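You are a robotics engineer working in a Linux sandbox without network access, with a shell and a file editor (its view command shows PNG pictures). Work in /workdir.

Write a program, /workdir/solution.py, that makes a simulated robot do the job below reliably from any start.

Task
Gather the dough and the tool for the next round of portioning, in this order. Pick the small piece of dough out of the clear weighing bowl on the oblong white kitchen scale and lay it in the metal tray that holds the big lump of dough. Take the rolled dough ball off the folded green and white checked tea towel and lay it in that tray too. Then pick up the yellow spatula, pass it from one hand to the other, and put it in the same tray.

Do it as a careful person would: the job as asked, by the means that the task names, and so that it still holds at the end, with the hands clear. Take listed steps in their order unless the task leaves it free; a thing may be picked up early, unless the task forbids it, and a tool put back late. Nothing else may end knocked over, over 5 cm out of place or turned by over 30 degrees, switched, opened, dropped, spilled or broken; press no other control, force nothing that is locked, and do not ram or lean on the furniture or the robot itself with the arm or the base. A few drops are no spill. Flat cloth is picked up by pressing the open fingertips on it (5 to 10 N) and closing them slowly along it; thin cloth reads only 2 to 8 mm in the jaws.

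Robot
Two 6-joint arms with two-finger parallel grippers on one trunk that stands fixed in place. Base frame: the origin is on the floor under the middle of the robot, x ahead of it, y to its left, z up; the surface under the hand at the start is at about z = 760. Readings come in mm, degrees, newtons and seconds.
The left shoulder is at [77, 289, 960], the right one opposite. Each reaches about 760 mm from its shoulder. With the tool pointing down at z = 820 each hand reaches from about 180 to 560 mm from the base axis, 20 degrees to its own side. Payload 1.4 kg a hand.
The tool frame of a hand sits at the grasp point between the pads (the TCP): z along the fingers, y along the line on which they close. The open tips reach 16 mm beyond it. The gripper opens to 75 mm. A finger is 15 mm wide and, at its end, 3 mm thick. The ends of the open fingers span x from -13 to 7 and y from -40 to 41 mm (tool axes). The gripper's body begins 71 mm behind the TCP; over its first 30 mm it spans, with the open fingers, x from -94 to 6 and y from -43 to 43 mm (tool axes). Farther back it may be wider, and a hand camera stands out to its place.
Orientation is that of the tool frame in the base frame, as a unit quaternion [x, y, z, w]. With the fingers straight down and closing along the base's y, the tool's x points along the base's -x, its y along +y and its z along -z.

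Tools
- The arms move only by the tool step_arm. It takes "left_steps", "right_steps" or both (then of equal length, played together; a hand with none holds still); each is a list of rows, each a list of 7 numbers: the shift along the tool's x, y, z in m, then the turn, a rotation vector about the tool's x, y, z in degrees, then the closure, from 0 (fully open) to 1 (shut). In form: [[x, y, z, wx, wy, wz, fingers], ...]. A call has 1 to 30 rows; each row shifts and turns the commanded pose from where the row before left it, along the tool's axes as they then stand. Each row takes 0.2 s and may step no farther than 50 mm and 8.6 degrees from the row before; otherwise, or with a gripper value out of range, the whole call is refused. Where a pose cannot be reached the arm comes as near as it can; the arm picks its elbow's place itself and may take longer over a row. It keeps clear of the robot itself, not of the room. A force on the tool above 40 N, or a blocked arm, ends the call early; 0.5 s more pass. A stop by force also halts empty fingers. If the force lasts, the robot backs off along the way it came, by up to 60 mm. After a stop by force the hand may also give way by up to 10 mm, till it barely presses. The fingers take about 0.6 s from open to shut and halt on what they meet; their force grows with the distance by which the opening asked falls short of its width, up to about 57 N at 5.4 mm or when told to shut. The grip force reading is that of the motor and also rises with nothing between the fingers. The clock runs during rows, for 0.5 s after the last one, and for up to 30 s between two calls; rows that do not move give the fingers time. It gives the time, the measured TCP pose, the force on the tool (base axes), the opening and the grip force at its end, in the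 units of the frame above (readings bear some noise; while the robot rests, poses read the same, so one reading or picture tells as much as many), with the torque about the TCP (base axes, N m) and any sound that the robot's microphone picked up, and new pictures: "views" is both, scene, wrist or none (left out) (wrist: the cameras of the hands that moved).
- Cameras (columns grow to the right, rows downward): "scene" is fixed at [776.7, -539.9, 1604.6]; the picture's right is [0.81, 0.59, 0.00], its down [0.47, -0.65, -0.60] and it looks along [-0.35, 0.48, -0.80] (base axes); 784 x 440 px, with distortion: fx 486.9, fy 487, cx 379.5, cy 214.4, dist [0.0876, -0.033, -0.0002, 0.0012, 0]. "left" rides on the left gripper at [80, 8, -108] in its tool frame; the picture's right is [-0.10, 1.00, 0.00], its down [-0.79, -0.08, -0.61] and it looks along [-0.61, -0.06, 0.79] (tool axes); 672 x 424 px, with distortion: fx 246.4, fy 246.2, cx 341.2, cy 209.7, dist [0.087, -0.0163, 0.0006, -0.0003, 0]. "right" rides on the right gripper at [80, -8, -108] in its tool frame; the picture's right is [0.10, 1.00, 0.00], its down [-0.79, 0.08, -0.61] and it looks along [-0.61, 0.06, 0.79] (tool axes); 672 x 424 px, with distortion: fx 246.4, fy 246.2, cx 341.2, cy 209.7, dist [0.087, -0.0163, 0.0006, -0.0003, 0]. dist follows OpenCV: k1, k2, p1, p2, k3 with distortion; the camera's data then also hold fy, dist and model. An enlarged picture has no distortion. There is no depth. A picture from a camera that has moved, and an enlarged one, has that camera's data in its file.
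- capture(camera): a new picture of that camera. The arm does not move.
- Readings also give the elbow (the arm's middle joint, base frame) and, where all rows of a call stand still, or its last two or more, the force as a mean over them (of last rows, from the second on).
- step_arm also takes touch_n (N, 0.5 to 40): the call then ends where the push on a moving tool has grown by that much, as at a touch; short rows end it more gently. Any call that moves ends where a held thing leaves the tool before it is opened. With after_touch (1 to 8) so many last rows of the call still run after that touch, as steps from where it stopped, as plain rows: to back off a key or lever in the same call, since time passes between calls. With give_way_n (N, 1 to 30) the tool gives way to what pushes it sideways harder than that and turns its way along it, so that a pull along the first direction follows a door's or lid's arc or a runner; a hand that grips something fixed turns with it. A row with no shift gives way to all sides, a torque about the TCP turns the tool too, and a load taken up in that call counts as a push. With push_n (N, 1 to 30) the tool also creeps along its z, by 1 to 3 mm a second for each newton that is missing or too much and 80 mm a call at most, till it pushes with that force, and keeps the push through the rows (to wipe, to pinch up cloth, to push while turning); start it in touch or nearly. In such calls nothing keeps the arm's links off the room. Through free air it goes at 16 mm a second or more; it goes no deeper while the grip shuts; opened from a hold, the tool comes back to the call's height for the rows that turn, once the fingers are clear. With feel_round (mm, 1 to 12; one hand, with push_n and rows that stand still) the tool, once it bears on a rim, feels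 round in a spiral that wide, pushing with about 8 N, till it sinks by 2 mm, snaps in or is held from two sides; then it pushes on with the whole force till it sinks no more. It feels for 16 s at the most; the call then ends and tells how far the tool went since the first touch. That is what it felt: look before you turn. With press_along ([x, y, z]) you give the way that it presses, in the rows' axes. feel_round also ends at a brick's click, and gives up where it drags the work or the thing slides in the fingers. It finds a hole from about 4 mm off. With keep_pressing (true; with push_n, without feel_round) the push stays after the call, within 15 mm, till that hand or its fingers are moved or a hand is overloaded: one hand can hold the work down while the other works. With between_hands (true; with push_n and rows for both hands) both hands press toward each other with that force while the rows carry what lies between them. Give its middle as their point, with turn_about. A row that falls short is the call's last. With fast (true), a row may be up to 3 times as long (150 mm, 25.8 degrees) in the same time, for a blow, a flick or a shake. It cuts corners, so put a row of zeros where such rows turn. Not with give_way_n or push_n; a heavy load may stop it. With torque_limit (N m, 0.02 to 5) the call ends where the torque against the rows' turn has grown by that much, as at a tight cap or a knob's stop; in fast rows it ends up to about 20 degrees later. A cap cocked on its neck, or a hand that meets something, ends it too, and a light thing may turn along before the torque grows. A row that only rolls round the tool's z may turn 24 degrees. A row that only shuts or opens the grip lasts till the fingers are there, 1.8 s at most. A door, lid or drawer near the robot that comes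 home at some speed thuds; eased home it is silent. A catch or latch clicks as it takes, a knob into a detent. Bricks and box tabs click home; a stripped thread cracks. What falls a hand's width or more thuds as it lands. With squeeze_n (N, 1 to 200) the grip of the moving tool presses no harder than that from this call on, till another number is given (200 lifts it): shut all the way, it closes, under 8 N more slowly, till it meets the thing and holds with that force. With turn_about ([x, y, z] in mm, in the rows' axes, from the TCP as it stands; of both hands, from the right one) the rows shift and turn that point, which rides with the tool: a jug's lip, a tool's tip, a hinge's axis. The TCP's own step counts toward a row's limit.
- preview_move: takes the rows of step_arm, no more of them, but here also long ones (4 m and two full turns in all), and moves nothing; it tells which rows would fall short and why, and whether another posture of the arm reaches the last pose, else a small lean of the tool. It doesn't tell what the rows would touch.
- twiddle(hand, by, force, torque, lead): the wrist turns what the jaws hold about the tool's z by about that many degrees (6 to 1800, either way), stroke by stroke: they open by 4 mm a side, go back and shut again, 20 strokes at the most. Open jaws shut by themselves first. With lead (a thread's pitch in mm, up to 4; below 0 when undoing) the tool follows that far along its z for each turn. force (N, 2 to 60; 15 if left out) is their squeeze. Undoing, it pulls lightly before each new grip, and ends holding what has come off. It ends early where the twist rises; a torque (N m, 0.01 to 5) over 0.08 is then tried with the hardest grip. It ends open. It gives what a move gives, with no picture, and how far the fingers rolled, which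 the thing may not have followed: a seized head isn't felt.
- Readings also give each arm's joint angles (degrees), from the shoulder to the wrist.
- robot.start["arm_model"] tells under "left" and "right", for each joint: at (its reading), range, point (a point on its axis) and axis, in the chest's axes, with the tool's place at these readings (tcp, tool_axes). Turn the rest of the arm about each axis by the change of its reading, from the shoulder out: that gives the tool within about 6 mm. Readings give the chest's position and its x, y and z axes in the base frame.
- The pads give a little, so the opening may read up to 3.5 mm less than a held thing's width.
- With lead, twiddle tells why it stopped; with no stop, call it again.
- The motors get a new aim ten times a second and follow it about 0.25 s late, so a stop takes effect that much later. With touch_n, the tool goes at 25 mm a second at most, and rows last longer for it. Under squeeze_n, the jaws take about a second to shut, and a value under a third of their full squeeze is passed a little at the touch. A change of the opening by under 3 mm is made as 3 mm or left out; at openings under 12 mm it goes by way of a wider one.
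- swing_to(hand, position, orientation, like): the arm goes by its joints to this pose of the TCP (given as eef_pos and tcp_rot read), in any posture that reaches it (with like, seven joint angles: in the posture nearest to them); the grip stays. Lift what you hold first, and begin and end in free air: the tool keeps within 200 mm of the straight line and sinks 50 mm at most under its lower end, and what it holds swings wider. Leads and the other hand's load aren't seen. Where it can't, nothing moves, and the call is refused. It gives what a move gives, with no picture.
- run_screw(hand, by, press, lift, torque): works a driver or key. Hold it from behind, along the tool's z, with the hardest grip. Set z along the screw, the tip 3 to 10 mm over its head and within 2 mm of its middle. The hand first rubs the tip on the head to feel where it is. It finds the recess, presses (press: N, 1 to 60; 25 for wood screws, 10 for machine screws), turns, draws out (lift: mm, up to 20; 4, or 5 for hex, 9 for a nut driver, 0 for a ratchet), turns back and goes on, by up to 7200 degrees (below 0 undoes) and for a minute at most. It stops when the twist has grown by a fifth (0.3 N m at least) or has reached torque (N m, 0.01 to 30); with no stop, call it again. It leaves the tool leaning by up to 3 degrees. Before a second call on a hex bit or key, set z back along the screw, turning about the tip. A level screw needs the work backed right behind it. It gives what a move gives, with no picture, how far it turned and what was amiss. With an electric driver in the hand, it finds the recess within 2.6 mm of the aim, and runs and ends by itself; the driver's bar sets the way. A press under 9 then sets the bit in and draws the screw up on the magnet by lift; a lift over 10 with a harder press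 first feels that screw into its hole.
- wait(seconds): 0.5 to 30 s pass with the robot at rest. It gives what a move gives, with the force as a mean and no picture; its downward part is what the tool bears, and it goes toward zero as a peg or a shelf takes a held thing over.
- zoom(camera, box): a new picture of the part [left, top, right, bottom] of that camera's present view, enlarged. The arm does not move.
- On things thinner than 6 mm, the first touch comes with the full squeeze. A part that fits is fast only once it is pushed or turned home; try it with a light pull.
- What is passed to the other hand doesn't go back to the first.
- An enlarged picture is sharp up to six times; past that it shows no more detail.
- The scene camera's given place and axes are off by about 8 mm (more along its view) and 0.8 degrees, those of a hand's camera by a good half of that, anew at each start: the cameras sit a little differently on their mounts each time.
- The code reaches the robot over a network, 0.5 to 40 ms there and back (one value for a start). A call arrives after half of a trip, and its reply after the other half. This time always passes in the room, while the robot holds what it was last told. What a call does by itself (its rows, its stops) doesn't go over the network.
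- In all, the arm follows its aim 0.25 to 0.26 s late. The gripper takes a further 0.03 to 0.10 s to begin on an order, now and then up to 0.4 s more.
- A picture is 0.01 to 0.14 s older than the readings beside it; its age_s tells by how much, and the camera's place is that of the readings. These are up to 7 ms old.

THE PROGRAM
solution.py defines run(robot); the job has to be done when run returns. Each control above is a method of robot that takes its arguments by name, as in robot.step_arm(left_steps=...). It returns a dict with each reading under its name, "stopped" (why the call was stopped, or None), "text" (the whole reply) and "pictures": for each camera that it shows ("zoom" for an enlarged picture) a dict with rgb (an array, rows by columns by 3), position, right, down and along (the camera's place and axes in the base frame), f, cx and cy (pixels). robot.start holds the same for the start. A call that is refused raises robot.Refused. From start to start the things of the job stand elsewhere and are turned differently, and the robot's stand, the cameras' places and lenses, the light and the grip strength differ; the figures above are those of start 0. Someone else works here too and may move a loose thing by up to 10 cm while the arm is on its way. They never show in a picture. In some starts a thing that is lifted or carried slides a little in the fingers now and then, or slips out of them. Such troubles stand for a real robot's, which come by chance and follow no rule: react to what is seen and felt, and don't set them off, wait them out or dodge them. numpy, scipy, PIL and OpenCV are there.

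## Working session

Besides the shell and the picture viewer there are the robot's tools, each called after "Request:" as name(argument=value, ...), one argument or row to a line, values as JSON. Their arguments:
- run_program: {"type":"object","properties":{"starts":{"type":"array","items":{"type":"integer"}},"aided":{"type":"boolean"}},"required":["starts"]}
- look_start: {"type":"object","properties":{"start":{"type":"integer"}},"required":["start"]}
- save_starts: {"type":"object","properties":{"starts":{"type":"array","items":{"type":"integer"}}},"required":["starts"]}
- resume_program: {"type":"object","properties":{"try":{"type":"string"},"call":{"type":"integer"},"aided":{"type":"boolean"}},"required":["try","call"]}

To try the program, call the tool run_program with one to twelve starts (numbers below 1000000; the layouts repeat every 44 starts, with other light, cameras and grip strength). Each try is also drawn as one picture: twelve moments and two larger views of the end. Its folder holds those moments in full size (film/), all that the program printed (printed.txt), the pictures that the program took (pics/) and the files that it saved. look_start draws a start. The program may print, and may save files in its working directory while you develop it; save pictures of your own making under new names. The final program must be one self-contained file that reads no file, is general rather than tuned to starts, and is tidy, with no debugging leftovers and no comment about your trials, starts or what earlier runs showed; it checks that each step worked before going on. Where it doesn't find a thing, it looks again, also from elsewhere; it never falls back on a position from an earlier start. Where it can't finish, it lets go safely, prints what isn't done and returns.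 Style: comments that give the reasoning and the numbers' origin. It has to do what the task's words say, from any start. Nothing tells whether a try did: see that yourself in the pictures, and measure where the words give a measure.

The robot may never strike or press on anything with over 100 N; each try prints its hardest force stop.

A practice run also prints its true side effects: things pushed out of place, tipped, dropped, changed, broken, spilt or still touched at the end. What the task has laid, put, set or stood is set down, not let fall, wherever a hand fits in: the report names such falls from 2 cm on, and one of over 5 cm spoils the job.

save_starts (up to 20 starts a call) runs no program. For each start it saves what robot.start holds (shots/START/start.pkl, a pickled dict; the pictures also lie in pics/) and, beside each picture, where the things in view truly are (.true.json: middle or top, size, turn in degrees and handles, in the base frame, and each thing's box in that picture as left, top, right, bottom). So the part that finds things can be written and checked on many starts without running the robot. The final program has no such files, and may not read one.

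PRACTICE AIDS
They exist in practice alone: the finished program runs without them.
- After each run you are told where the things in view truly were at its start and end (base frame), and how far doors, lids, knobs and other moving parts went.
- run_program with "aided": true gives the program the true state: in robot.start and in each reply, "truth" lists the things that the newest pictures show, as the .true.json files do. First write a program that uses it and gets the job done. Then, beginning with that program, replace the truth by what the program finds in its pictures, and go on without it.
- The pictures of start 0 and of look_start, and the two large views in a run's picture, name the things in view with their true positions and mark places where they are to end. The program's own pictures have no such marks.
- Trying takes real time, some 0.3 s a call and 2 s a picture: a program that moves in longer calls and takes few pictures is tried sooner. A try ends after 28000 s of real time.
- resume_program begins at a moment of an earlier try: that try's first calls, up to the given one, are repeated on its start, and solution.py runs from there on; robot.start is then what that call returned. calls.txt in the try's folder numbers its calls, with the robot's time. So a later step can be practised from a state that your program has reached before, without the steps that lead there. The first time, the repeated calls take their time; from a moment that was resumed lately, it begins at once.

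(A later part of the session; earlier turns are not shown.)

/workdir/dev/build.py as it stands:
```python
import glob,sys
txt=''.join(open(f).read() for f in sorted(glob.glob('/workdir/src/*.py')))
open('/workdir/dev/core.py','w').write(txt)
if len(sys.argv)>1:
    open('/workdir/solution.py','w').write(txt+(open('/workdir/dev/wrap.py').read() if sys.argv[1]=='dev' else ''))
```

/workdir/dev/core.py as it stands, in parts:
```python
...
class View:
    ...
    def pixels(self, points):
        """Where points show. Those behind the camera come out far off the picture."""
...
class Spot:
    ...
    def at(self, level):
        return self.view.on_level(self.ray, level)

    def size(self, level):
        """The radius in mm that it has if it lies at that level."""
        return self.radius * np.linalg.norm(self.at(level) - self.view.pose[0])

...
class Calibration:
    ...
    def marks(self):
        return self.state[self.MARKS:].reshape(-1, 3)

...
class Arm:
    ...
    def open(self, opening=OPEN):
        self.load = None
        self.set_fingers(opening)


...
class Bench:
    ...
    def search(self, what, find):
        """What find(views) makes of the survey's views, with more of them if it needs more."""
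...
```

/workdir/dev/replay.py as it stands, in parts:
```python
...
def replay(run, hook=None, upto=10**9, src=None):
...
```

View /workdir/dev/m2.png

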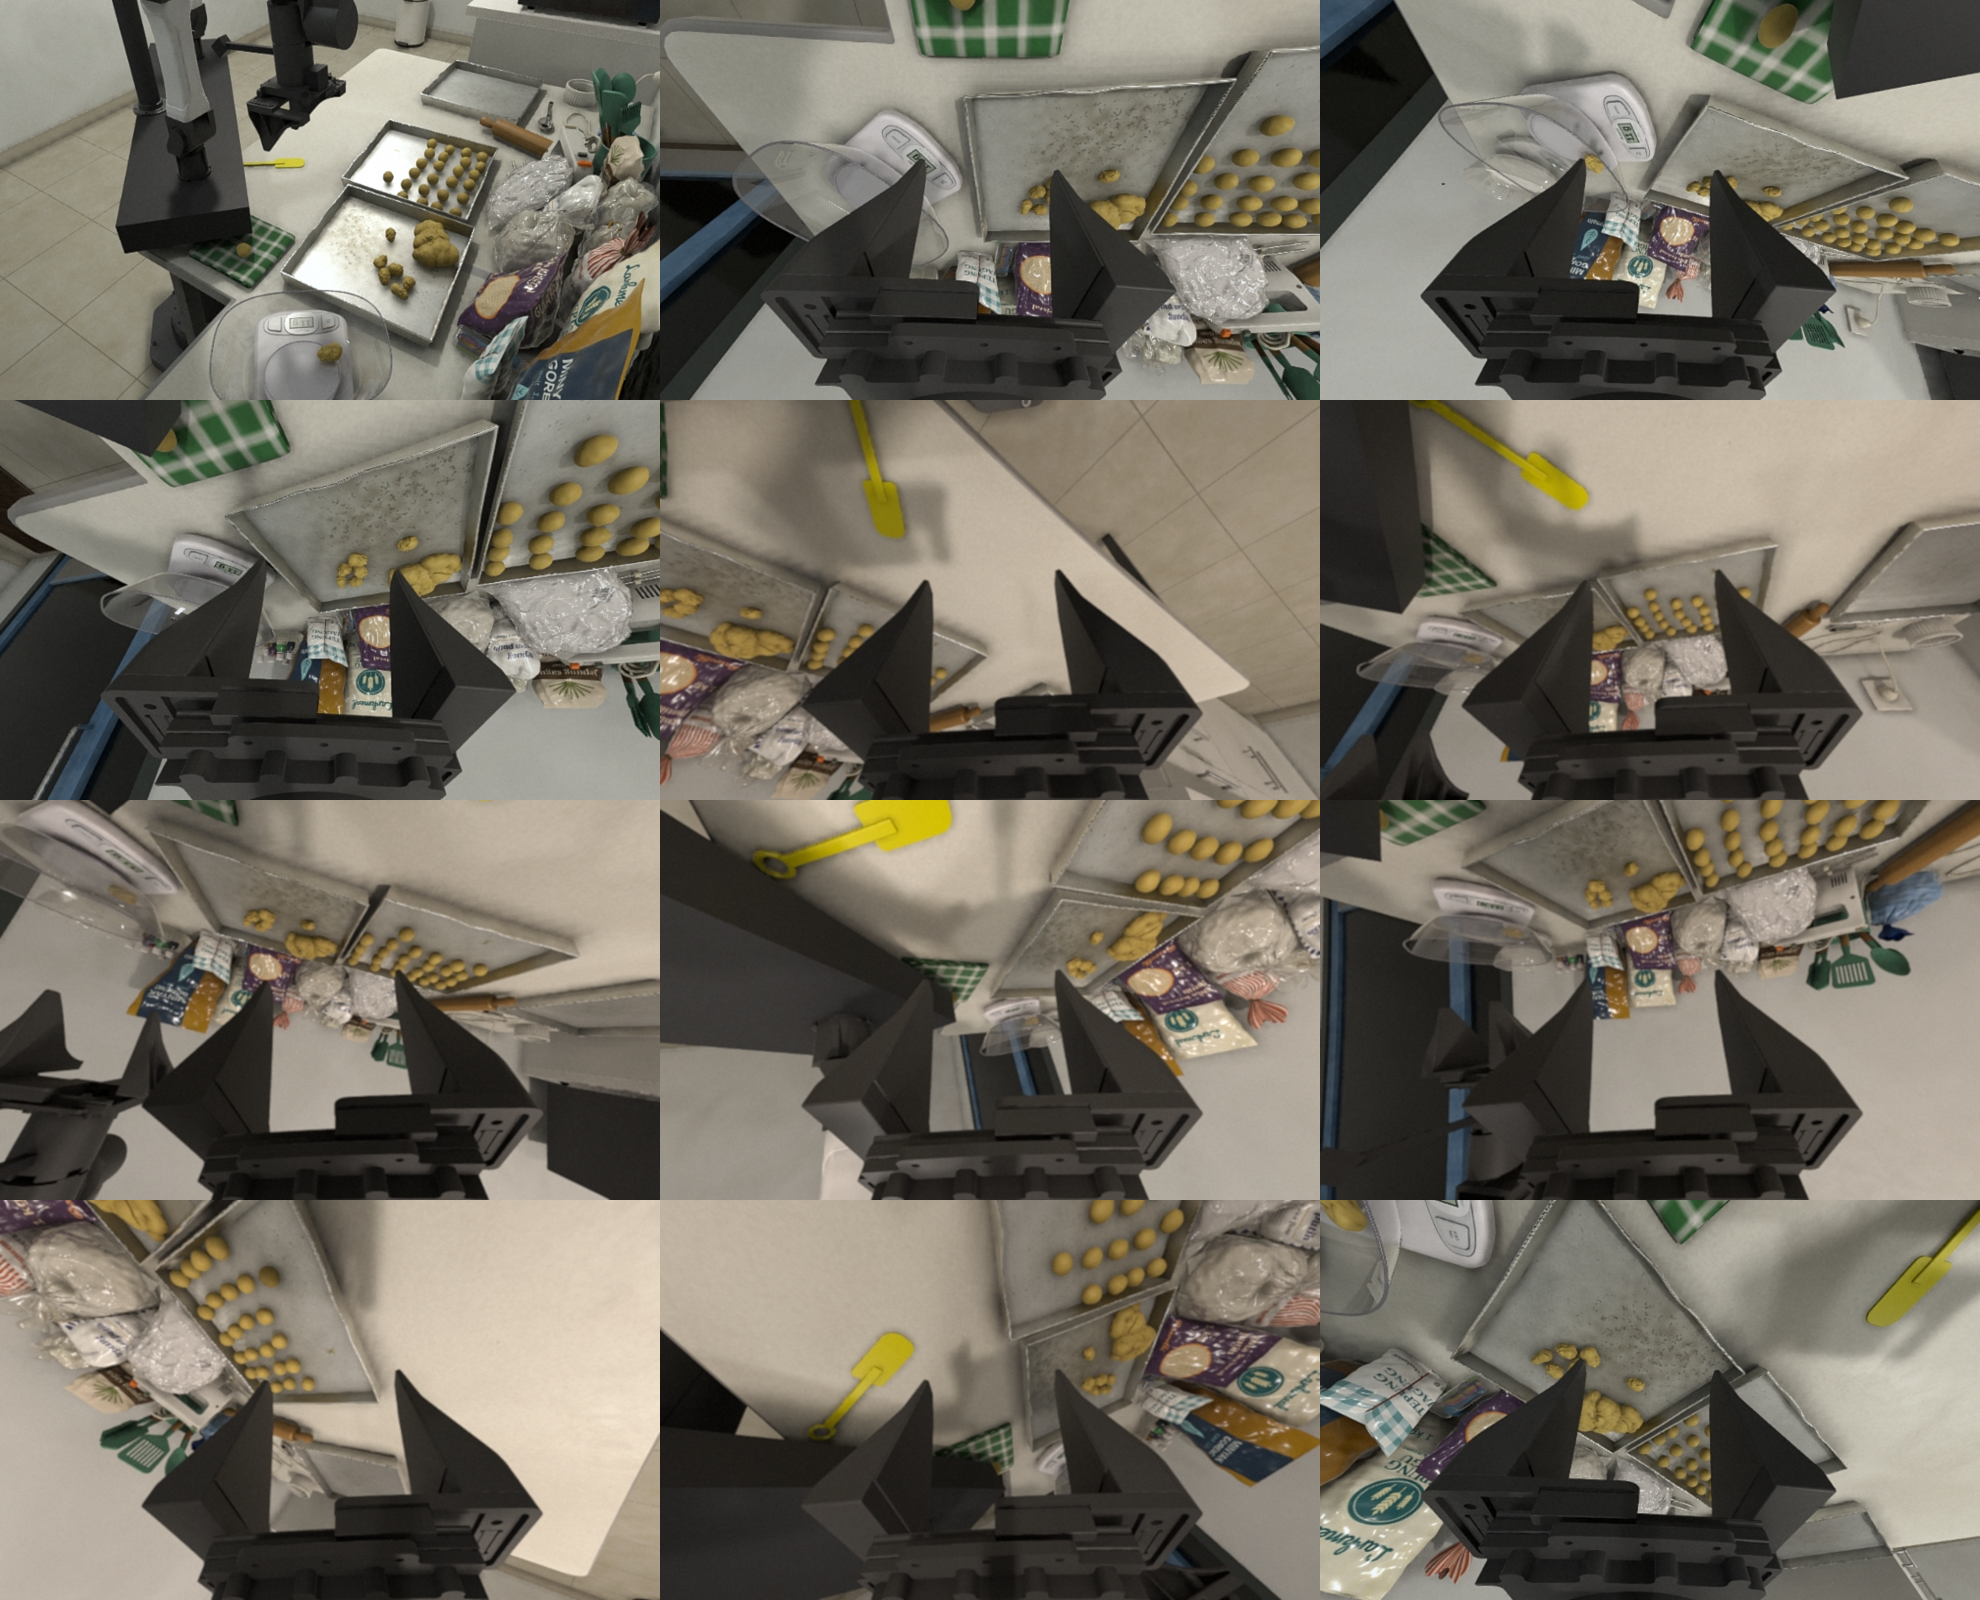

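```bash
cd /workdir; python dev/build.py dev; cat dev/wrap.py; cat dev/replay.py; cat src/b_view.py
```

```text
# ======== development only: logging and recording ========
import pickle as _pk, time as _tm, traceback as _tb, functools as _ft
np.set_printoptions(precision=1, suppress=True, linewidth=200)
_LOG = open("log.txt", "w")
_N = [0]
_TRUTH = {}
_REC = []
def _log(*a):
    print(f"[{_N[0]}]", *a, file=_LOG, flush=True)
def _note(r):
    for t in r.get("truth") or []:
        if "centre" not in t: continue
        c = np.array(t["centre"], float); n = t["name"]
        if n in ("dough piece", "dough ball"):
            _TRUTH.setdefault("dough", {})[tuple(c.round())] = _N[0]
        else:
            _TRUTH[n] = t
class _Robot:
    def __init__(s, robot):
        s._r, s.start, s.Refused = robot, robot.start, robot.Refused
        _note(robot.start); _REC.append(("start", {}, robot.start))
    def __getattr__(s, name):
        f = getattr(s._r, name)
        def call(**k):
            r = f(**k); _N[0] += 1; _note(r); _REC.append((name, k, r))
            if name == "step_arm":
                h = "left" if "left_steps" in k else "right"
                _log("   step", h[0], len(k[h + "_steps"]), "rows ->", np.array(r[h + "_eef_pos"]), "F", np.array(r[h + "_force"]), "w", r[h + "_gripper_width"], "gf", r[h + "_grasp_force"],
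                     r["stopped"] or "", *[f"{q}: {v}" for q, v in r.items() if "reach" in q or "sound" in q or "short" in q or "heard" in q])
            elif name == "capture":
                _log("   capture", k["camera"])
            return r
        return call
def _near(p):
    d = _TRUTH.get("dough")
    if not d: return ""
    last = max(d.values()); c = np.array([k for k, v in d.items() if v == last])
    return "err %s" % (p - c[np.linalg.norm(c - p, axis=1).argmin()])
def _sp(pose):
    t = _TRUTH.get("spatula")
    s = "%s yaw %.1f x.z %.2f y.z %.2f" % (pose[0], atan2(-pose[1][1, 0], -pose[1][0, 0]), pose[1][2, 0], pose[1][2, 1])
    return s + (" err %s true yaw %s" % (pose[0] - t["centre"], t.get("yaw")) if t else "")
def _wrap(owner, name, after):
    f = getattr(owner, name) if not isinstance(owner, dict) else owner[name]
    @_ft.wraps(f)
    def g(*a, **k):
        t = _tm.process_time(); r = f(*a, **k)
        try: _log(name, after(r, *a, **k), "(%.1fs)" % (_tm.process_time() - t))
        except Exception as e: _log(name, "log error", repr(e))
        return r
    if isinstance(owner, dict): owner[name] = g
    else: setattr(owner, name, g)
def _desc(arm, pose):
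    return "" if pose is None else "%s %s tilt %.0f q %s" % (arm.hand, pose[0], 90 - steepness(pose[1][:, 2]), arm.calibration.joints_for(arm.hand, pose).round())
_G = globals()
_wrap(Eyes, "learn", lambda r, s, v: (v.camera, len(v.spots), len(v.paired), len(s.calibration.marks), [round(float(s.calibration.doubt(h)), 2) for h in SIDE]))
_wrap(Eyes, "look", lambda v, s, c, *a: (c, len(v.spots), len(v.paired)))
def _bowl():
    return [(t["name"], t["centre"], t.get("yaw")) for n, t in _TRUTH.items() if n != "dough" and "bowl" in n and "weigh" in n]
_wrap(Rim, "fit", lambda r, s, v, i, reach: "%s %s reach %s -> %s %.2f %s" % ("tray" if s is TRAY else "bowl", v[0].camera, reach, r[0], r[1], _bowl() if s is BOWL else ""))
_wrap(_G, "plan_stroke", lambda r, arm, room, goal: "%s from %s to %s goal %s" % (_desc(arm, chained(level_pose(room.bowl, 0), r[0])), room.bowl, r[2][-1], goal))
_wrap(_G, "plan_bowl_turn", lambda r, *a: "%.1f %s" % r)
_wrap(Dough, "spot", lambda r, s, v, **k: "%s %s %s mark %s used %s %s %s" % (s.name, v.camera, bool(r), s.mark, s.mark in v.paired, s.place, _near(s.place)) + (" size %.1f slim %.2f" % (v.paired[s.mark].size(s.place[2]), v.paired[s.mark].slimness) if s.mark in v.paired else ""))
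_wrap(Spatula, "spot", lambda r, s, v, **k: "%s %s %s" % (v.camera, r, _sp(s.lying)))
_wrap(_G, "follow_spatula", lambda r, v, g, p: "%s " % v.camera + ("None" if r is None else "%s change %s %s" % (_sp(r), chained(undone(g), r)[0], Rotation.from_matrix(g[1].T @ r[1]).as_rotvec(degrees=True))))
_wrap(Arm, "settle", lambda r, s, p, **k: "%s miss %s rot %s" % (s.hand, s.pose[0] - p[0], Rotation.from_matrix(s.pose[1] @ p[1].T).as_rotvec(degrees=True)))
_wrap(Arm, "go", lambda r, s, p, *a, **k: "      miss %s" % (s.pose[0] - p[0]))
_wrap(Dough, "follow_grip", lambda r, s: "%s %s %s" % (r, s.held_at, _near(placed(s.arm.pose, s.held_at[None])[0])))
_wrap(Spatula, "follow_grip", lambda r, s: "%s grip %s %s" % (r, s.grip[0], s.grip[1][:, 2] * 57))
_wrap(_G, "travel", lambda r, arm, room, goal: "%s miss %s" % (_desc(arm, goal), arm.pose[0] - goal[0]))
_wrap(_G, "plan_dough_grip", lambda r, arm, room, m, ra, ax, mo=None: "%.1f (moved)" % r[0] if mo else "%.1f %s radius %.1f focus %s" % (r[0], _desc(arm, r[1]), ra, ax) + (" crowd %.1f open %.0f" % (room.crowding(arm, r[1], r[2]), r[2]) if r[1] else ""))
_wrap(_G, "plan_dough_place", lambda r, arm, room, t, h, k: "%.1f %s held %s" % (r[0], _desc(arm, r[1]), h))
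_wrap(_G, "plan_pass", lambda r, *a: "%s give %s take %s meet %s" % (r[0].hand, r[1][0], r[2][0], r[3][0]))
_wrap(Thing, "deliver", lambda r, s: s.name + " done")
_wrap(Arm, "presses", lambda r, s: "%s %s" % (r, s.opening))
_wrap(Bench, "withdraw", lambda r, s: "")
_run = run
def run(robot):
    try:
        _run(_Robot(robot))
    except Exception:
        print(_tb.format_exc()[-900:]); _log(_tb.format_exc())
    _log("cpu", _tm.process_time())
    _pk.dump(_REC, open("rec.pkl", "wb"))
"""replay(run, hook): run the run's own solution.py on its recorded replies; hook(n, name, kwargs, reply, G) after each call"""
import pickle, sys, numpy as np, io, contextlib
class Done(BaseException): pass
def replay(run, hook=None, upto=10**9, src=None):
    rec=pickle.load(open(f'/workdir/runs/{run}/rec.pkl','rb'))
    txt=open(src or f'/workdir/runs/{run}/solution.py').read().split('# ======== development only')[0]
    G={'__name__':'sol'}; exec(compile(txt,'sol','exec'),G)
    init=G['Bench'].__init__
    def bi(s,robot): G['B']=s; init(s,robot)
    G['Bench'].__init__=bi
    di=G['Dough'].__init__
    def dd(s,*a,**k): G.setdefault('D',[]).append(s); di(s,*a,**k)
    G['Dough'].__init__=dd
    class R:
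        Refused=type('Refused',(Exception,),{}); start=rec[0][2]; n=0
        def __getattr__(s,name):
            def call(**k):
                if hook: hook(s.n,rec,G)      # state after call n
                s.n+=1
                if s.n>upto or s.n>=len(rec): raise Done
                assert rec[s.n][0]==name,(s.n,name,rec[s.n][0])
                return rec[s.n][2]
            return call
    try: G['run'](R())
    except Done: pass
    return G,rec
def truth(rec,n,name,near=None):
    for i in range(n,-1,-1):
        ts=[t for t in rec[i][2].get('truth') or [] if t['name']==name and 'centre' in t]
        if near is not None: ts=[t for t in ts if np.linalg.norm(np.array(t['centre'])-near)<40]
        if ts: return ts[0],i
    return None,None

# ---------------------------------------------------------------- pictures

def white_of(rgb):
    """The camera's colour cast, from the bright, nearly grey pixels of table, floor and trays."""
    pixels = rgb.reshape(-1, 3).astype(np.float32)
    high, low = pixels.max(1), pixels.min(1)
    grey = pixels[(high > 80) & (high < 245) & (high - low < 0.22 * high)]
    return np.median(grey / grey.mean(1, keepdims=True), 0) if len(grey) else np.ones(3, "f")


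def camera_pose(picture):
    axes = np.column_stack([picture["right"], picture["down"], picture["along"]])
    return np.array(picture["position"], float), Rotation.from_matrix(axes).as_matrix()


class View:
    """A picture sorted by colour, with its camera's name and pose and the arm's joints."""

    def __init__(self, camera, joints, picture, white):
        self.camera, self.joints, self.pose = camera, joints, camera_pose(picture)
        self.spots, self.paired = [], {}       # what may be a landmark, and which one it is
        self.f = picture["f"]
        self.lens = np.array([[self.f, 0, picture["cx"]],
                              [0, picture.get("fy") or self.f, picture["cy"]], [0, 0, 1]])
        self.distortion = np.array(picture.get("dist", np.zeros(5)), float)
        rgb = cv2.GaussianBlur(picture["rgb"] / (255 * white), (0, 0), 0.7).astype(np.float32)
        self.grey = rgb.mean(2)
        self.hue, self.saturation, value = cv2.split(cv2.cvtColor(rgb, cv2.COLOR_RGB2HSV))
        # After white balance dough has a hue of 42-50, the spatula 56-62, the towel's checks
        # 120-135, and wood under 35. Dough has a saturation of 0.45 and its reflections half
        # of that. The others vary with glare, so they end where they lose a share of their own.
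        lit = value > 0.13
        warmth = self.warmth = self.saturation * (lit & (self.hue > 35) & (self.hue < 70))
        lemon = cv2.GaussianBlur(warmth ** 2 * (self.hue - 53.5), (0, 0), 2) > 0
        self.dough = ndimage.binary_opening(~lemon & (warmth > 0.27), np.ones((3, 3)))
        self.yellow = lemon & (warmth > np.maximum(0.25, 0.55 * ndimage.maximum_filter(warmth, 7)))
        green = self.saturation * (lit & (abs(self.hue - 125) < 22))
        self.green = green > np.maximum(0.2, 0.7 * ndimage.maximum_filter(green, 15))
        self.hidden = np.ones_like(lit)        # the picture's border and what the hands cover
        self.hidden[2:-2, 2:-2] = False
        self.veiled = np.zeros_like(lit)       # where the bowl's wall may be in the way

    def rays(self, pixels):
        """Unit rays in the camera's frame through pixels (column, row)."""
        flat = cv2.undistortPoints(np.reshape(pixels, (-1, 1, 2)).astype(float),
                                   self.lens, self.distortion)[:, 0]
        return unit(np.column_stack([flat, np.ones(len(flat))]))

    def on_level(self, rays, z):
        """Where rays meet the level z. Those that never do end far away."""
        rays = rays @ self.pose[1].T
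        return self.pose[0] + rays * ((z - self.pose[0][2]) / np.minimum(rays[..., 2:], -0.01))

    def pixels(self, points):
        """Where points show. Those behind the camera come out far off the picture."""
        local = (points - self.pose[0]) @ self.pose[1]
        flat = local[..., :2] / np.maximum(local[..., 2:], 0.3 * abs(local[..., :2]).sum(
            -1, keepdims=True) + 1e-6)
        r2 = np.minimum((flat ** 2).sum(-1, keepdims=True), 3.0)
        flat = flat * (1 + self.distortion[0] * r2 + self.distortion[1] * r2 ** 2)
        return flat * self.lens.diagonal()[:2] + self.lens[:2, 2]

    def sample(self, image, points, outside=0.0):
        """An image's values where points show."""
        columns, rows = np.moveaxis(self.pixels(points), -1, 0)
        return ndimage.map_coordinates(image.astype(np.float32), [rows, columns], order=1,
                                       cval=outside)

    def shows(self, points):
        return self.sample(self.hidden, points, outside=1.0) < 0.5

    def cover(self, mask, points):
        """Mark what a convex body covers."""
        points = points[(points - self.pose[0]) @ self.pose[1][:, 2] > 10]
        if len(points):
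            hull = cv2.convexHull(self.pixels(points).astype("i"))
            cv2.fillConvexPoly(mask.view(np.uint8), hull, 1)
            cv2.polylines(mask.view(np.uint8), [hull], True, 1, thickness=3)

    def unveil(self, points):
        """Look for dough among points of the bowl, whose wall pales it and whose rim cuts it."""
        self.cover(self.veiled, points)
        pale = self.warmth > np.maximum(0.085, 0.5 * ndimage.maximum_filter(self.warmth, 5))
        pale = ndimage.binary_opening(pale & self.veiled & ~self.yellow, np.ones((3, 3)))
        self.dough = self.dough & ~self.veiled | ndimage.binary_closing(pale, np.ones((3, 3)), 6)


class Spot:
    """Something seen in a picture: its kind and the ray through its middle."""

    def __init__(self, kind, view, ray):
        self.kind, self.view, self.ray = kind, view, ray
        self.radius, self.slimness, self.whole = 1.0, 1.0, True

    def at(self, level):
        return self.view.on_level(self.ray, level)

    def size(self, level):
        """The radius in mm that it has if it lies at that level."""
        return self.radius * np.linalg.norm(self.at(level) - self.view.pose[0])

    def miss(self, points):
        """By how much its ray misses points."""
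        origin, rot = self.view.pose
        return np.linalg.norm(np.cross(points - origin, rot @ self.ray), axis=-1)


class Blob(Spot):
    """A patch of one colour, with its radius as an angle and its shape."""

    def __init__(self, kind, view, where, cutting):
        rays = view.rays(np.column_stack(where[::-1]))
        weight = rays[:, 2] ** 3                 # a pixel's solid angle, times f squared
        super().__init__(kind, view, unit(weight @ rays))
        self.radius = np.sqrt(weight.sum() / np.pi) / view.f
        off = rays - np.outer(rays @ self.ray, self.ray)
        spread, axes = np.linalg.eigh((off.T * weight) @ off / weight.sum())
        short, long = 2 * np.sqrt(spread[1:] + 1e-9)     # the half axes of an ellipse like it
        self.slimness, self.focus = long / short, axes[:, 2] * np.sqrt(long ** 2 - short ** 2)
        self.cut = cutting[where].any()
        self.whole = self.radius ** 2 > 0.92 * short * long and not self.cut

    def spheroid(self, level):
        """Its shape as a spheroid that lies level: the short radius and the way to a focus."""
        near, far = self.view.on_level(self.ray + np.outer([-0.1, 0.1], self.focus), level)
        return self.size(level) / np.sqrt(self.slimness), 5 * (far - near)


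def patches(mask, least):
    labels, _ = ndimage.label(mask)
    found = ndimage.value_indices(labels, ignore_value=0).values()
    return [where for where in found if len(where[0]) >= least]


def dough_blobs(view):
    """The patches of dough; the packets' yellows are redder, paler or stronger."""
    return [Blob("dough", view, where, view.hidden)
            for where in patches(ndimage.binary_fill_holes(view.dough), 30)
            if view.veiled[where].all() or 41 < np.median(view.hue[where]) < 51
            and 0.3 < np.median(view.saturation[where]) < 0.58]


def towel_checks(view):
    """The towel's dark squares, about 20 mm wide."""
    cutting = view.hidden | ndimage.binary_dilation(view.dough | view.yellow, iterations=3)
    blobs = [Blob("check", view, where, cutting)
             for where in patches(ndimage.binary_opening(view.green), 20)]
    return [b for b in blobs if b.slimness < 2.2 and 6 < b.size(TOWEL) < 15]
```

Request:
run_program(
  starts=[43],
)

```text
start 43: the program ran to its end; ended at 76 s after 36 calls; force stops 0; side effects: none; picture: runs/063_start43/film.png
truly, at the start (base frame, mm): dough piece middle [253.0, -727.0, 812.0]; work tray top [408.0, -523.0, 763.0], turned -131.0 degrees; dough ball middle [141.0, -467.0, 786.0]; spatula middle [229.0, -161.0, 763.0], turned -9.0 degrees; work tray middle [408.0, -523.0, 774.0], turned -131.0 degrees; dough piece middle [403.0, -540.0, 773.0]; dough piece middle [445.0, -475.0, 770.0]; dough piece middle [397.0, -574.0, 771.0]; folded tea towel middle [141.0, -431.0, 768.0], turned -135.0 degrees; dough piece middle [422.0, -563.0, 772.0]; scale power button middle [266.0, -658.0, 787.0], slid to -0.0 (shut 0.0, open 2.0); dough piece middle [412.0,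 -613.0, 770.0]; dough piece middle [434.0, -598.0, 771.0]; scale zero button middle [180.0, -644.0, 787.0], slid to -0.0 (shut 0.0, open 2.0); dough lump middle [516.0, -525.0, 780.0]; dough ball middle [510.0, -372.0, 774.0]
truly, at the end (base frame, mm): dough piece middle [253.0, -727.0, 812.0]; work tray top [408.0, -523.0, 763.0], turned -131.0 degrees; dough ball middle [141.0, -467.0, 786.0]; spatula middle [229.0, -161.0, 763.0], turned -9.0 degrees; work tray middle [408.0, -523.0, 774.0], turned -131.0 degrees; folded tea towel middle [141.0, -431.0, 768.0], turned -135.0 degrees; scale zero button middle [180.0, -644.0, 787.0], slid to -0.0 (shut 0.0, open 2.0); scale power button middle [266.0, -658.0, 787.0], slid to -0.0 (shut 0.0, open 2.0); dough piece middle [403.0, -540.0, 773.0]; dough piece middle [397.0, -574.0, 771.0]; dough piece middle [422.0, -563.0, 772.0]; weighing bowl middle [208.0, -743.0, 833.0], turned 171.0 degrees; dough piece middle [445.0, -475.0, 770.0]; dough piece middle [412.0, -613.0, 770.0]; kitchen scale middle [212.0, -713.0, 780.0], turned 171.0 degrees; dough piece middle [434.0, -598.0, 771.0]
truly, parts that move: scale power button slides from 0 (shut) to 2 (open) mm: -0 at the start, -0 to -0 on the way, -0 at the end; scale zero button slides from 0 (shut) to 2 (open) mm: -0 at the start, -0 to -0 on the way, -0 at the end
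Stopped: the left hand's camera recognises nothing on the table. Still to be put in the tray: everything.
```

```bash
cd /workdir; grep -v step runs/063_start43/log.txt | cut -c1-200
```

```text
[1] go       miss [-2.1 -0.1 -1. ] (0.0s)
[1] travel left [ 223.  463. 1020.] tilt 0 q [45.  1. 92. 85. -0. -0.] miss [-2.1 -0.1 -1. ] (0.0s)
[2] go       miss [ 0.5 -0.2  0.2] (0.0s)
[2] travel right [ 223. -463. 1020.] tilt 0 q [-45.   1.  92.  85.  -0.   0.] miss [ 0.5 -0.2  0.2] (0.0s)
[3]    capture scene
[3] learn ('scene', 29, 13, 13, [3.5, 3.5]) (0.2s)
[4] go       miss [-1.   1.6 -0.1] (0.0s)
[4] travel right [ 214.3 -483.9  970. ] tilt 0 q [-50.   2. 101.  73.  -0.  -0.] miss [-1.   1.6 -0.1] (0.0s)
[6]    capture right
[7] go       miss [-0.2  0.5 -1.3] (0.0s)
[7] travel right [ 116.9 -512.5  940. ] tilt 25 q [-79. -23. 129.  52.  16.  49.] miss [-0.2  0.5 -1.3] (0.0s)
[9]    capture right
[10] go       miss [ 0.3 -0.1 -0.5] (0.0s)
[10] travel right [ 266.7 -375.2  940. ] tilt 18 q [-17. -13. 121.  60. -16. -48.] miss [ 0.3 -0.1 -0.5] (0.0s)
[12]    capture right
[12] learn ('right', 27, 11, 18, [3.5, 1.55]) (0.1s)
[12] learn ('right', 23, 8, 19, [3.5, 1.07]) (0.0s)
[12] learn ('right', 19, 5, 19, [3.5, 1.05]) (0.0s)
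[12] learn ('right', 17, 4, 20, [3.5, 1.02]) (0.2s)
[13] go       miss [ 0.5 -1.5  0.6] (0.0s)
[13] travel right [ 223. -463. 1020.] tilt 0 q [-45.   2.  93.  86.   1.  -0.] miss [ 0.5 -1.5  0.6] (0.0s)
[14] go       miss [-0.1  1.5  0.2] (0.0s)
[14] travel left [342.8 -37.1 970. ] tilt 10 q [-50.  41.  46.  79.  -0.  -0.] miss [-0.1  1.5  0.2] (0.0s)
[16]    capture left
[17] go       miss [ 0.  -0.3  8.4] (0.0s)
[17] travel left [ 244.7 -207.4  940. ] tilt 33 q [-72.  41.  57.  48.  16.  46.] miss [ 0.  -0.3  8.4] (0.0s)
[19]    capture left
[20] go       miss [-0.1  0.1 -2.8] (0.0s)
[20] travel left [ 320.  -150.3  940. ] tilt 25 q [-58.  48.  41.  67. -16. -46.] miss [-0.1  0.1 -2.8] (0.0s)
[22]    capture left
[22] learn ('left', 8, 0, 20, [3.5, 1.02]) (0.0s)
[22] learn ('left', 8, 0, 20, [3.51, 1.02]) (0.1s)
[22] learn ('left', 12, 0, 20, [3.51, 1.02]) (0.1s)
[22] learn ('left', 6, 0, 20, [3.51, 1.02]) (0.2s)
[23] go       miss [-0.4  0.6  2.5] (0.0s)
[23] travel left [ 350.  -202.3 1000. ] tilt 40 q [-60.  49.  33.  54.   0.   0.] miss [-0.4  0.6  2.5] (0.0s)
[25]    capture left
[25] learn ('left', 14, 0, 20, [3.52, 1.02]) (0.0s)
[26] go       miss [ 0.3 -0.5  0.7] (0.0s)
[26] travel left [ 407.1 -113.7  940. ] tilt 20 q [-45.  48.  45.  64.  -2.  75.] miss [ 0.3 -0.5  0.7] (0.0s)
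[28]    capture left
[28] learn ('left', 10, 0, 20, [3.52, 1.02]) (0.0s)
[30] go       miss [-0.7  1.2 -3.7] (0.0s)
[30] travel left [ 369.7 -142.3  940. ] tilt 20 q [-60.  48.  45.  64.   2. -75.] miss [-0.7  1.2 -3.7] (0.0s)
[32]    capture left
[32] learn ('left', 14, 0, 20, [3.53, 1.02]) (0.1s)
[34] go       miss [ 1.2 -0.9  2.2] (0.0s)
[36] go       miss [-0.  -1.6 -2.1] (0.0s)
[36] travel left [ 223.  463. 1020.] tilt 0 q [45.  1. 92. 85. -0. -0.] miss [-0.  -1.6 -2.1] (0.0s)
[36] withdraw  (0.1s)
[36] cpu 3.916084547
```

```bash
cd /workdir; cat > dev/t_43.py <<'E'
import sys; sys.path.insert(0,'/workdir/dev')
from replay import *
from PIL import Image, ImageDraw
import cv2
views=[]
def hook(n,rec,G):
    if n==0 and 'B' in G and not hasattr(G['Eyes'],'_w'):
        f=G['Eyes'].learn; G['Eyes']._w=1
        def g(s,v): f(s,v); views.append(v)
        G['Eyes'].learn=g
        t=G['Eyes'].take
G,rec=replay(sys.argv[1],hook,upto=40,src=sys.argv[2] if len(sys.argv)>2 else None)
B=G['B']; print(B.eyes.white); print(B.calibration.kinds); print(B.calibration.marks.round()); print(np.round(B.calibration.sizes,1))
pics={}
for i,r in enumerate(rec):
    for c,p in (r[2].get('pictures') or {}).items(): pics[i,c]=p
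out=[]
for v in views:
    if v.camera!='left': continue
    p=min((p for (i,c),p in pics.items() if c=='left'),key=lambda p: abs(cv2.GaussianBlur(p['rgb']/(255*B.eyes.white['left']),(0,0),0.7).mean(2)-v.grey).mean())
    im=p['rgb'].copy(); im[v.dough&~__import__('scipy').ndimage.binary_erosion(v.dough)]=(255,0,0); im[v.yellow]=(0,255,255)
    im=Image.fromarray(im); d=ImageDraw.Draw(im)
    for s in v.spots:
        x,y=v.pixels(s.at(775)); d.ellipse([x-2,y-2,x+2,y+2],fill='blue' if s.whole else 'black')
    for m,k in zip(B.calibration.marks,B.calibration.kinds):
        x,y=v.pixels(m); d.line([x-3,y,x+3,y],fill='lime'); d.line([x,y-3,x,y+3],fill='lime')
    print([(s.kind[0],s.whole,round(float(s.size(775)),1)) for s in v.spots], len(v.paired))
    print('hue',np.percentile(v.hue[v.dough],[10,50,90]),np.percentile(v.saturation[v.dough],[10,50,90]))
    out.append(im)
m=Image.new('RGB',(672*3,424*3))
for i,im in enumerate(out[:9]): m.paste(im,((i%3)*672,(i//3)*424))
m.save('/workdir/dev/m2.png')
E
python dev/t_43.py 063_start43
```

```text
Stopped: the left hand's camera recognises nothing on the table. Still to be put in the tray: everything.
{'scene': array([1.0364683 , 1.0261283 , 0.93841165], dtype=float32), 'right': array([1.0396552, 1.0213903, 0.9391304], dtype=float32), 'left': array([1.089109 , 1.0125   , 0.8991355], dtype=float32)}
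['dough', 'dough', 'dough', 'check', 'check', 'check', 'check', 'check', 'check', 'check', 'check', 'check', 'check', 'dough', 'dough', 'dough', 'dough', 'dough', 'dough', 'dough']
[[ 603. -321.  773.]
 [ 641. -400.  774.]
 [ 145. -463.  785.]
 [ 186. -400.  768.]
 [ 210. -421.  768.]
 [ 232. -441.  768.]
 [ 186. -446.  768.]
 [ 209. -465.  768.]
 [  91. -448.  768.]
 [ 117. -472.  768.]
 [ 185. -491.  768.]
 [ 140. -495.  769.]
 [ 162. -515.  768.]
 [ 503. -290.  773.]
 [ 568. -289.  773.]
 [ 535. -325.  773.]
 [ 566. -353.  773.]
 [ 600. -380.  774.]
 [ 509. -366.  774.]
 [ 641. -341.  774.]]
[12.4 12.4 14.2  8.3  8.4  8.9  7.8  8.5  8.9  8.1  8.2  8.4  9.3 14.4
 15.1 13.7 14.  14.3 14.  13.7]
[('d', True, 19.3), ('d', True, 9.5), ('d', True, 10.8), ('d', True, 33.2), ('d', True, 18.6), ('d', np.False_, 18.8), ('d', np.False_, 19.0), ('d', np.False_, 44.4)] 0
hue [39.54797363 44.04030418 45.38935089] [0.33360201 0.48140451 0.65353024]
[('d', False, 14.3), ('d', True, 11.9), ('d', True, 23.0), ('d', True, 27.1), ('d', True, 35.3), ('d', True, 9.8), ('d', False, 19.7), ('d', False, 5.8)] 0
hue [41.79835281 44.40249634 45.70700912] [0.33845273 0.49274179 0.54245173]
[('d', False, 8.5), ('d', np.False_, 24.3), ('d', np.False_, 21.3), ('d', False, 7.8), ('d', np.False_, 21.7), ('d', True, 25.6), ('d', False, 7.8), ('d', False, 32.6), ('d', False, 28.9), ('c', True, 6.1), ('c', True, 6.5), ('c', True, 6.6)] 0
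hue [42.54472008 44.26255798 45.3251049 ] [0.31393621 0.46154414 0.52053746]
[('d', False, 21.4), ('d', True, 11.4), ('d', True, 39.5), ('d', True, 24.6), ('d', False, 20.1), ('d', np.False_, 13.0)] 0
hue [43.10765648 44.36701584 45.36253052] [0.34048513 0.49152231 0.5292987 ]
[('d', False, 21.8), ('d', False, 20.1), ('d', False, 6.1), ('d', False, 16.7), ('d', True, 22.0), ('d', False, 5.6), ('d', True, 16.9), ('d', True, 24.4), ('d', True, 10.3), ('d', True, 36.6), ('d', True, 21.2), ('c', False, 7.7), ('c', True, 6.6), ('c', True, 7.1)] 0
hue [41.48774414 44.52996826 45.78120651] [0.34323313 0.49133348 0.54671853]
[('d', False, 27.8), ('d', True, 25.9), ('d', True, 11.0), ('d', True, 22.0), ('d', np.False_, 21.8), ('d', np.False_, 21.7), ('d', True, 15.5), ('d', True, 15.8), ('d', True, 10.3), ('d', False, 15.0)] 0
hue [42.84150162 44.59568024 45.84211121] [0.31571943 0.4755486  0.52525786]
[('d', False, 11.4), ('d', False, 8.9), ('d', True, 12.7), ('d', True, 11.4), ('d', True, 11.3), ('d', True, 11.1), ('d', True, 28.7), ('d', True, 11.5), ('d', True, 38.2), ('d', True, 10.0), ('d', False, 22.0), ('d', False, 9.2), ('d', True, 30.1), ('c', True, 7.2)] 0
hue [37.7755043  43.96051025 45.6094059 ] [0.35111917 0.50636709 0.7271942 ]
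```

View /workdir/dev/m2.png

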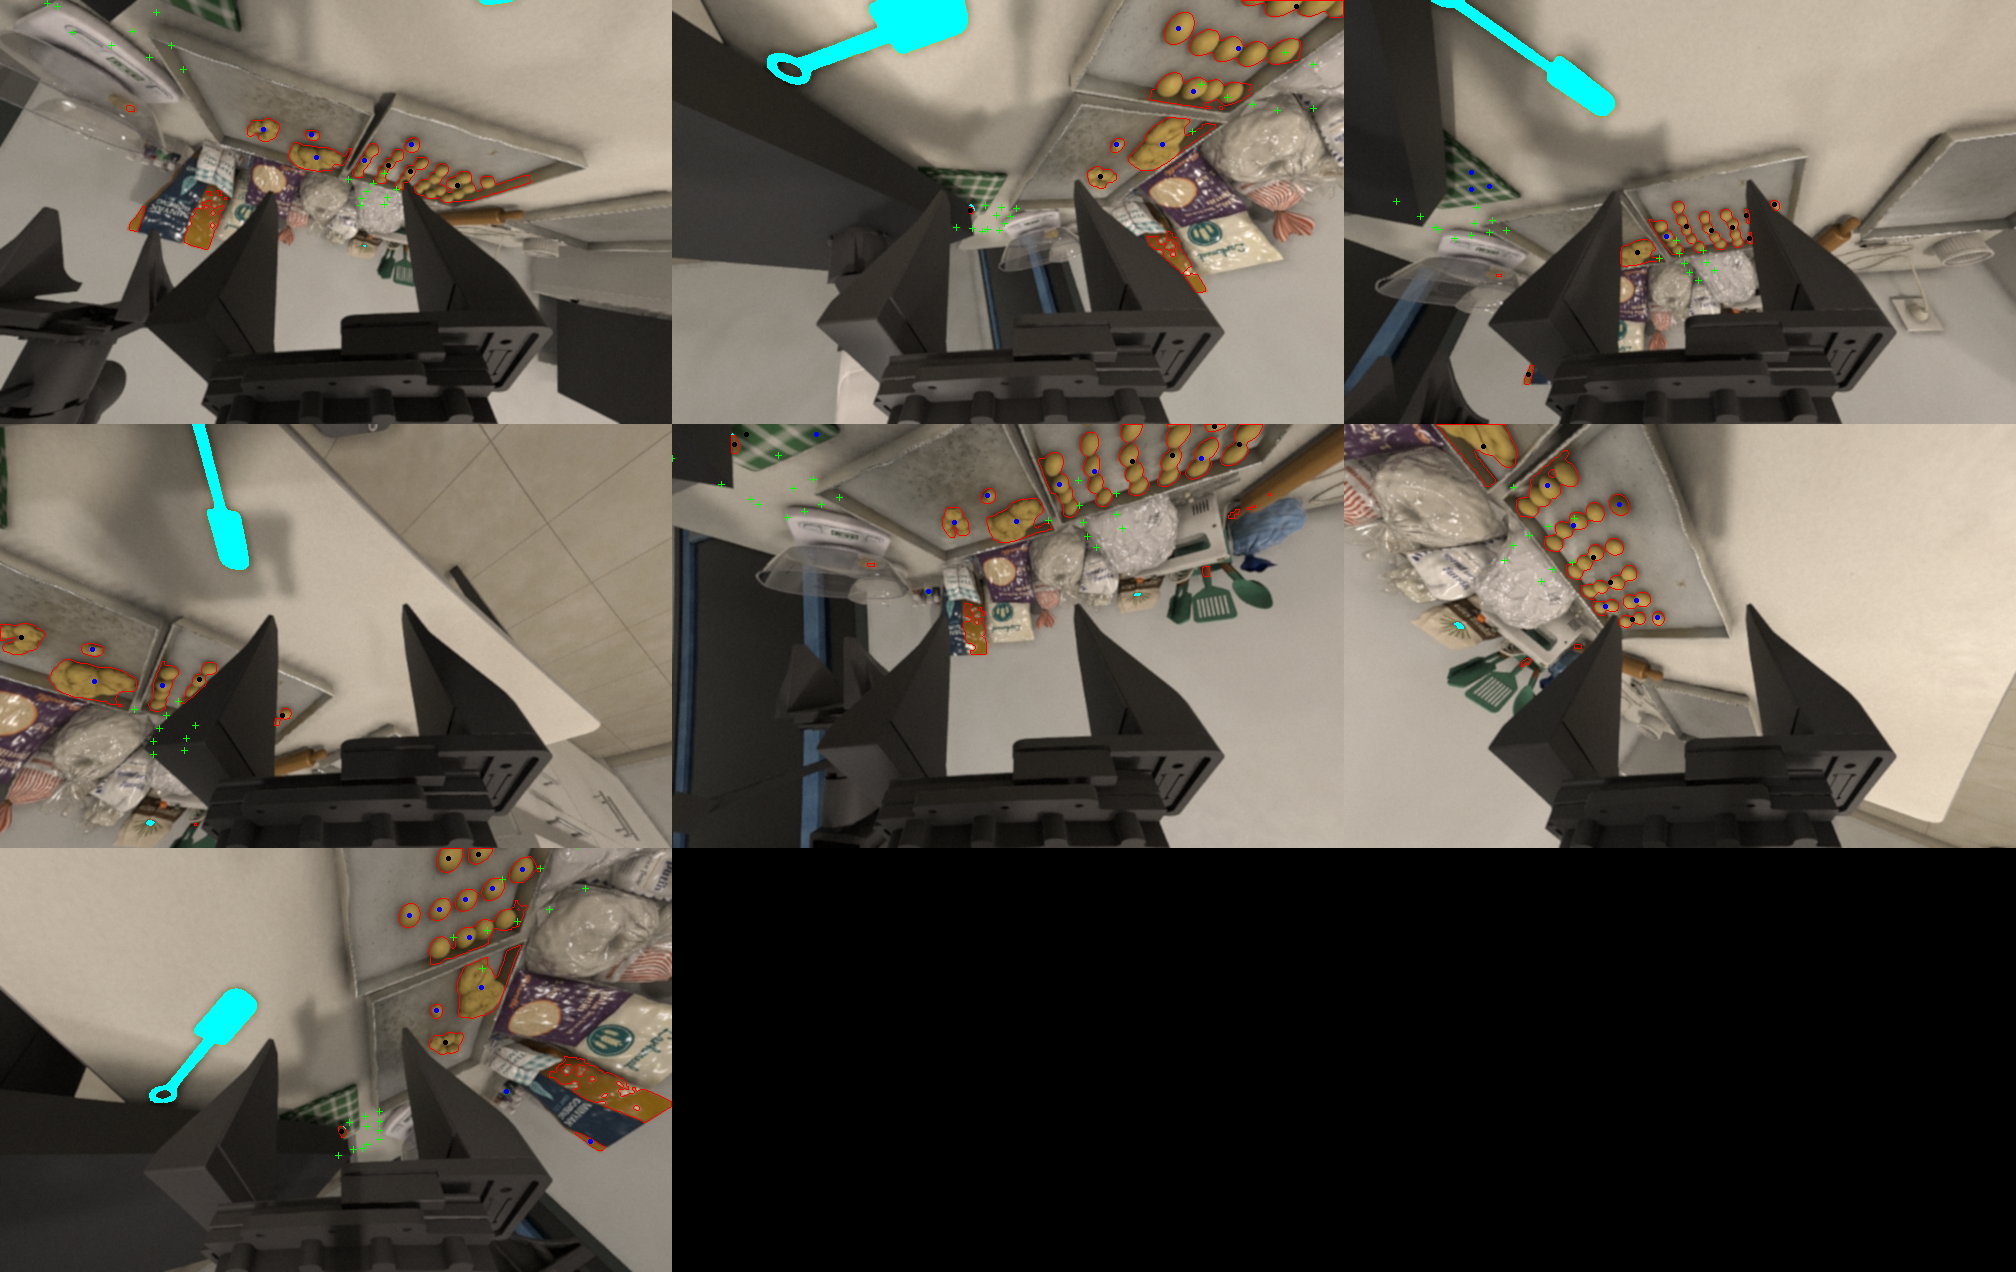

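```bash
cd /workdir; python - <<'E'
import glob,re,ast
rows={}
for f in sorted(glob.glob('runs/0[4-6]*/log.txt')):
    L=[ast.literal_eval(re.search(r'learn (\(.*\)) \(',l).group(1)) for l in open(f) if ' learn (' in l and 'error' not in l]
    if not L or L[0][0]!='scene': continue
    s=int(f.split('start')[1].split('/')[0])
    hands=[]
    for l in L[1:]:
        if l[0] not in hands: hands.append(l[0])
    rows[s]=(s%44,f[5:8],L[0][2],[(h[0],[l[2] for l in L if l[0]==h]) for h in hands],L[-1][4])
for s,r in sorted(rows.items(),key=lambda kv:kv[1][0]):
    if len(r[3])<2 or any(len(p)>4 or sorted(p)[-2]<7 for h,p in r[3]): print(s,r)
print(len(rows))
E
cat src/g_plan.py | sed -n 1,90p
```

```text
104 (16, '048', 15, [('r', [12, 12, 9, 6]), ('l', [5, 0, 2, 3, 10, 4, 12])], [0.98, 1.02])
148 (16, '048', 21, [('r', [19, 13, 8, 7]), ('l', [0, 0, 0, 4, 11, 1, 11])], [1.04, 0.95])
280 (16, '054', 14, [('r', [12, 8, 6, 8]), ('l', [0, 5, 0, 3, 9, 5])], [1.05, 0.98])
324 (16, '058', 19, [('r', [19, 12, 15, 10]), ('l', [7, 0, 0, 3, 9, 4, 9])], [1.02, 0.95])
78 (34, '048', 15, [('r', [21, 14, 16, 11]), ('l', [0, 0, 4, 3, 9, 5, 13])], [1.0, 0.99])
122 (34, '048', 18, [('r', [14, 11, 6, 2]), ('l', [10, 5, 5, 3])], [1.01, 0.97])
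166 (34, '048', 20, [('r', [17, 13, 11, 7]), ('l', [0, 5, 4, 0, 10, 5])], [1.07, 1.01])
210 (34, '048', 27, [('r', [15, 15, 11, 9]), ('l', [0, 0, 0, 0, 5, 0, 9])], [1.37, 1.01])
298 (34, '055', 24, [('r', [16, 19, 11, 10]), ('l', [0, 0, 0, 0, 6, 0, 9])], [1.4, 0.94])
342 (34, '061', 20, [('r', [20, 14, 11, 10]), ('l', [0, 0, 5, 0, 6, 7])], [1.18, 1.02])
83 (39, '040', 14, [('r', [13, 9, 10, 4]), ('l', [0, 6, 4, 1, 12, 7])], [0.97, 0.89])
127 (39, '048', 14, [('r', [21, 15, 14, 10]), ('l', [0, 4, 6, 3, 10, 7])], [0.95, 0.98])
171 (39, '048', 18, [('r', [10, 9, 11, 10]), ('l', [0, 7, 2, 3, 10, 8])], [0.95, 0.97])
303 (39, '058', 17, [('r', [11, 12, 9, 5]), ('l', [0, 0, 4, 5, 5, 7])], [1.02, 1.02])
43 (43, '063', 13, [('r', [11, 8, 5, 4]), ('l', [0, 0, 0, 0, 0, 0, 0])], [3.53, 1.02])
81

# ---------------------------------------------------------------- planning grips and places
# Costs are in mm of missing room, or what is judged to be as bad as that.

def plan_look(arm, own_view, points, level, tilts, lean=0.0, rolls=(0, -60, 60)):
    """The pose at a level from which a hand's camera sees points best: many, near, from above.

    The hand stays on this side of the points, since tall packets stand behind the things.
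    """
    farthest = np.median(np.linalg.norm((points - arm_base(arm.hand))[:, :2], axis=1))
    azimuth, out, tilt, roll = combinations(
        np.arange(-75, 76, 5), np.arange(200, max(farthest, 260), 20), tilts, rolls)
    places = arm_base(arm.hand) * [1, 1, 0] + np.column_stack(
        [out * cos(azimuth), out * sin(azimuth), level + 0 * out])
    poses = places, pointing(arm.hand, places, tilt, lean, roll)
    cameras = chained(poses, arm.calibration.mounted(arm.hand))
    away = points - cameras[0][:, None]
    shown = own_view.shows(placed(own_view.pose, away @ cameras[1]))
    shown &= ~behind_beam(cameras[0], points)
    # The errors of an unrolled hand are known best, so a roll has to gain a third.
    worth = (shown * -away[..., 2] / (away ** 2).sum(-1)).sum(1) / (1 + abs(roll) / 180)
    allowed = (arm.spare(poses) > 3) & ((places[:, 0] > 240) | (abs(places[:, 1]) > 480))
    return picked(poses, np.where(allowed, worth, -1).argmax())


PAD = np.array([-0.5, 0.0, 9.0])       # where dough sits best: its middle 7 mm in from the tips
DOUGH_RELEASE = 46.0                   # it bulges round the fingers' edges, and would catch on them
TIP_CORNERS = np.array([[-4.0, 0, TIP], [6.5, 0, TIP]])
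STILL = np.zeros(3), np.eye(3)


def plan_dough_grip(arm, room, middle, radius, focus, motion=STILL):
    """The best pose and opening for taking a bit of dough, as (cost, pose, opening).

    Far out the fingers have to tilt to reach, and then the palm comes near the bowl's rim.
    With a motion, the cost is what it would be once the dough and all round it have so moved.
    """
    heading, tilt, bank = combinations(np.arange(-120, 121, 5), np.arange(-36, 67, 3),
                                       np.arange(-20, 21, 5))
    x, y, _ = motion[1].T @ (placed(motion, middle[None])[0] - arm_base(arm.hand))
    rots = turn(Z, atan2(y, x) + heading) @ turn(X, bank) @ turn(Y, -tilt) @ DOWN
    closing = rots[:, :, 1]
    # Lengthwise or askew, a piece needs more opening and may twist out. Leave 7 mm a side.
    extra = 2 * (np.hypot(radius, closing @ focus) - radius)
    opening = 2 * radius + extra + 14
    # The tips must stay off the floor, or they drag: at most 8.5 mm under the middle, 6.5 on
    # cloth. Tilted tips reach lower, so the dough then sits less deep, towards their corner.
    sunk = ((6.5 if room.level(middle) == TOWEL else 8.5) - (opening / 2 + 2.6) * abs(closing[:, 2])
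            + (rots[:, 2] @ (TIP_CORNERS - TIP_CORNERS[1]).T).min(1))
    inward = (PAD - TIP_CORNERS[1]) / 7
    depth = (sunk / (rots[:, 2] @ inward).clip(0.1)).clip(None, 7)
    poses = middle - rotated(rots, TIP_CORNERS[1] + np.outer(depth, inward)), rots
    costs = (strain(arm, chained(motion, poses)) + 0.02 * abs(tilt) + 0.05 * abs(bank)
             + 0.004 * abs(heading) + 0.3 * extra + 0.3 * (7 - depth) ** 2)
    # The last look, from 28 mm higher, should show all of it.
    cameras = chained(poses, arm.calibration.mounted(arm.hand))[0] + 28 * Z
    costs += 5 * behind_beam(cameras, middle + radius * CIRCLE[::3]).any(1)
    best, cost = cheapest(costs, lambda i: room.crowding(arm, picked(poses, i), opening[i]))
    return (cost, None, None) if best is None else (cost, picked(poses, best), opening[best])


RIM_OPENING = 50.0
RIM_GRIP = np.array([-6.0, 0.0, -1.0])         # the middle of a finger's width, 17 mm from its tip


def motion_between(lie, goal):
    return chained(level_pose(goal, 0), undone(level_pose(lie, 0)))


def drawn_in(arm, room, yaw):
    """The bowl's lie 30 mm nearer to an arm. It still stands firm: the plate's radius is 53."""
    return np.r_[room.scale[:2] + 30 * unit(arm_base(arm.hand)[:2] - room.scale[:2]), yaw]


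def plan_bowl_turn(arm, room, *dough):
    """The lie of the bowl, drawn in and turned, that makes dough easiest to take: (cost, lie)."""
    best = np.inf, None
    for angle in sorted(range(-105, 106, 15), key=abs):
        lie, cost = drawn_in(arm, room, room.scale[2] + angle), 0.04 * abs(angle)
        if cost < best[0]:
            cost += plan_dough_grip(arm, room, *dough, motion_between(room.bowl, lie))[0]
        best = min(best, (cost, lie), key=lambda plan: plan[0])
    return best


def plan_stroke(arm, room, goal):
    """How to slide the bowl by its rim as far as one grip allows on the way to a lie.

    It is turned while drawn in, where more of the rim is within reach. Returns the tool's pose
    in the bowl's frame, the move of the tool that lifts it off the rim, and the lies to go through.
```

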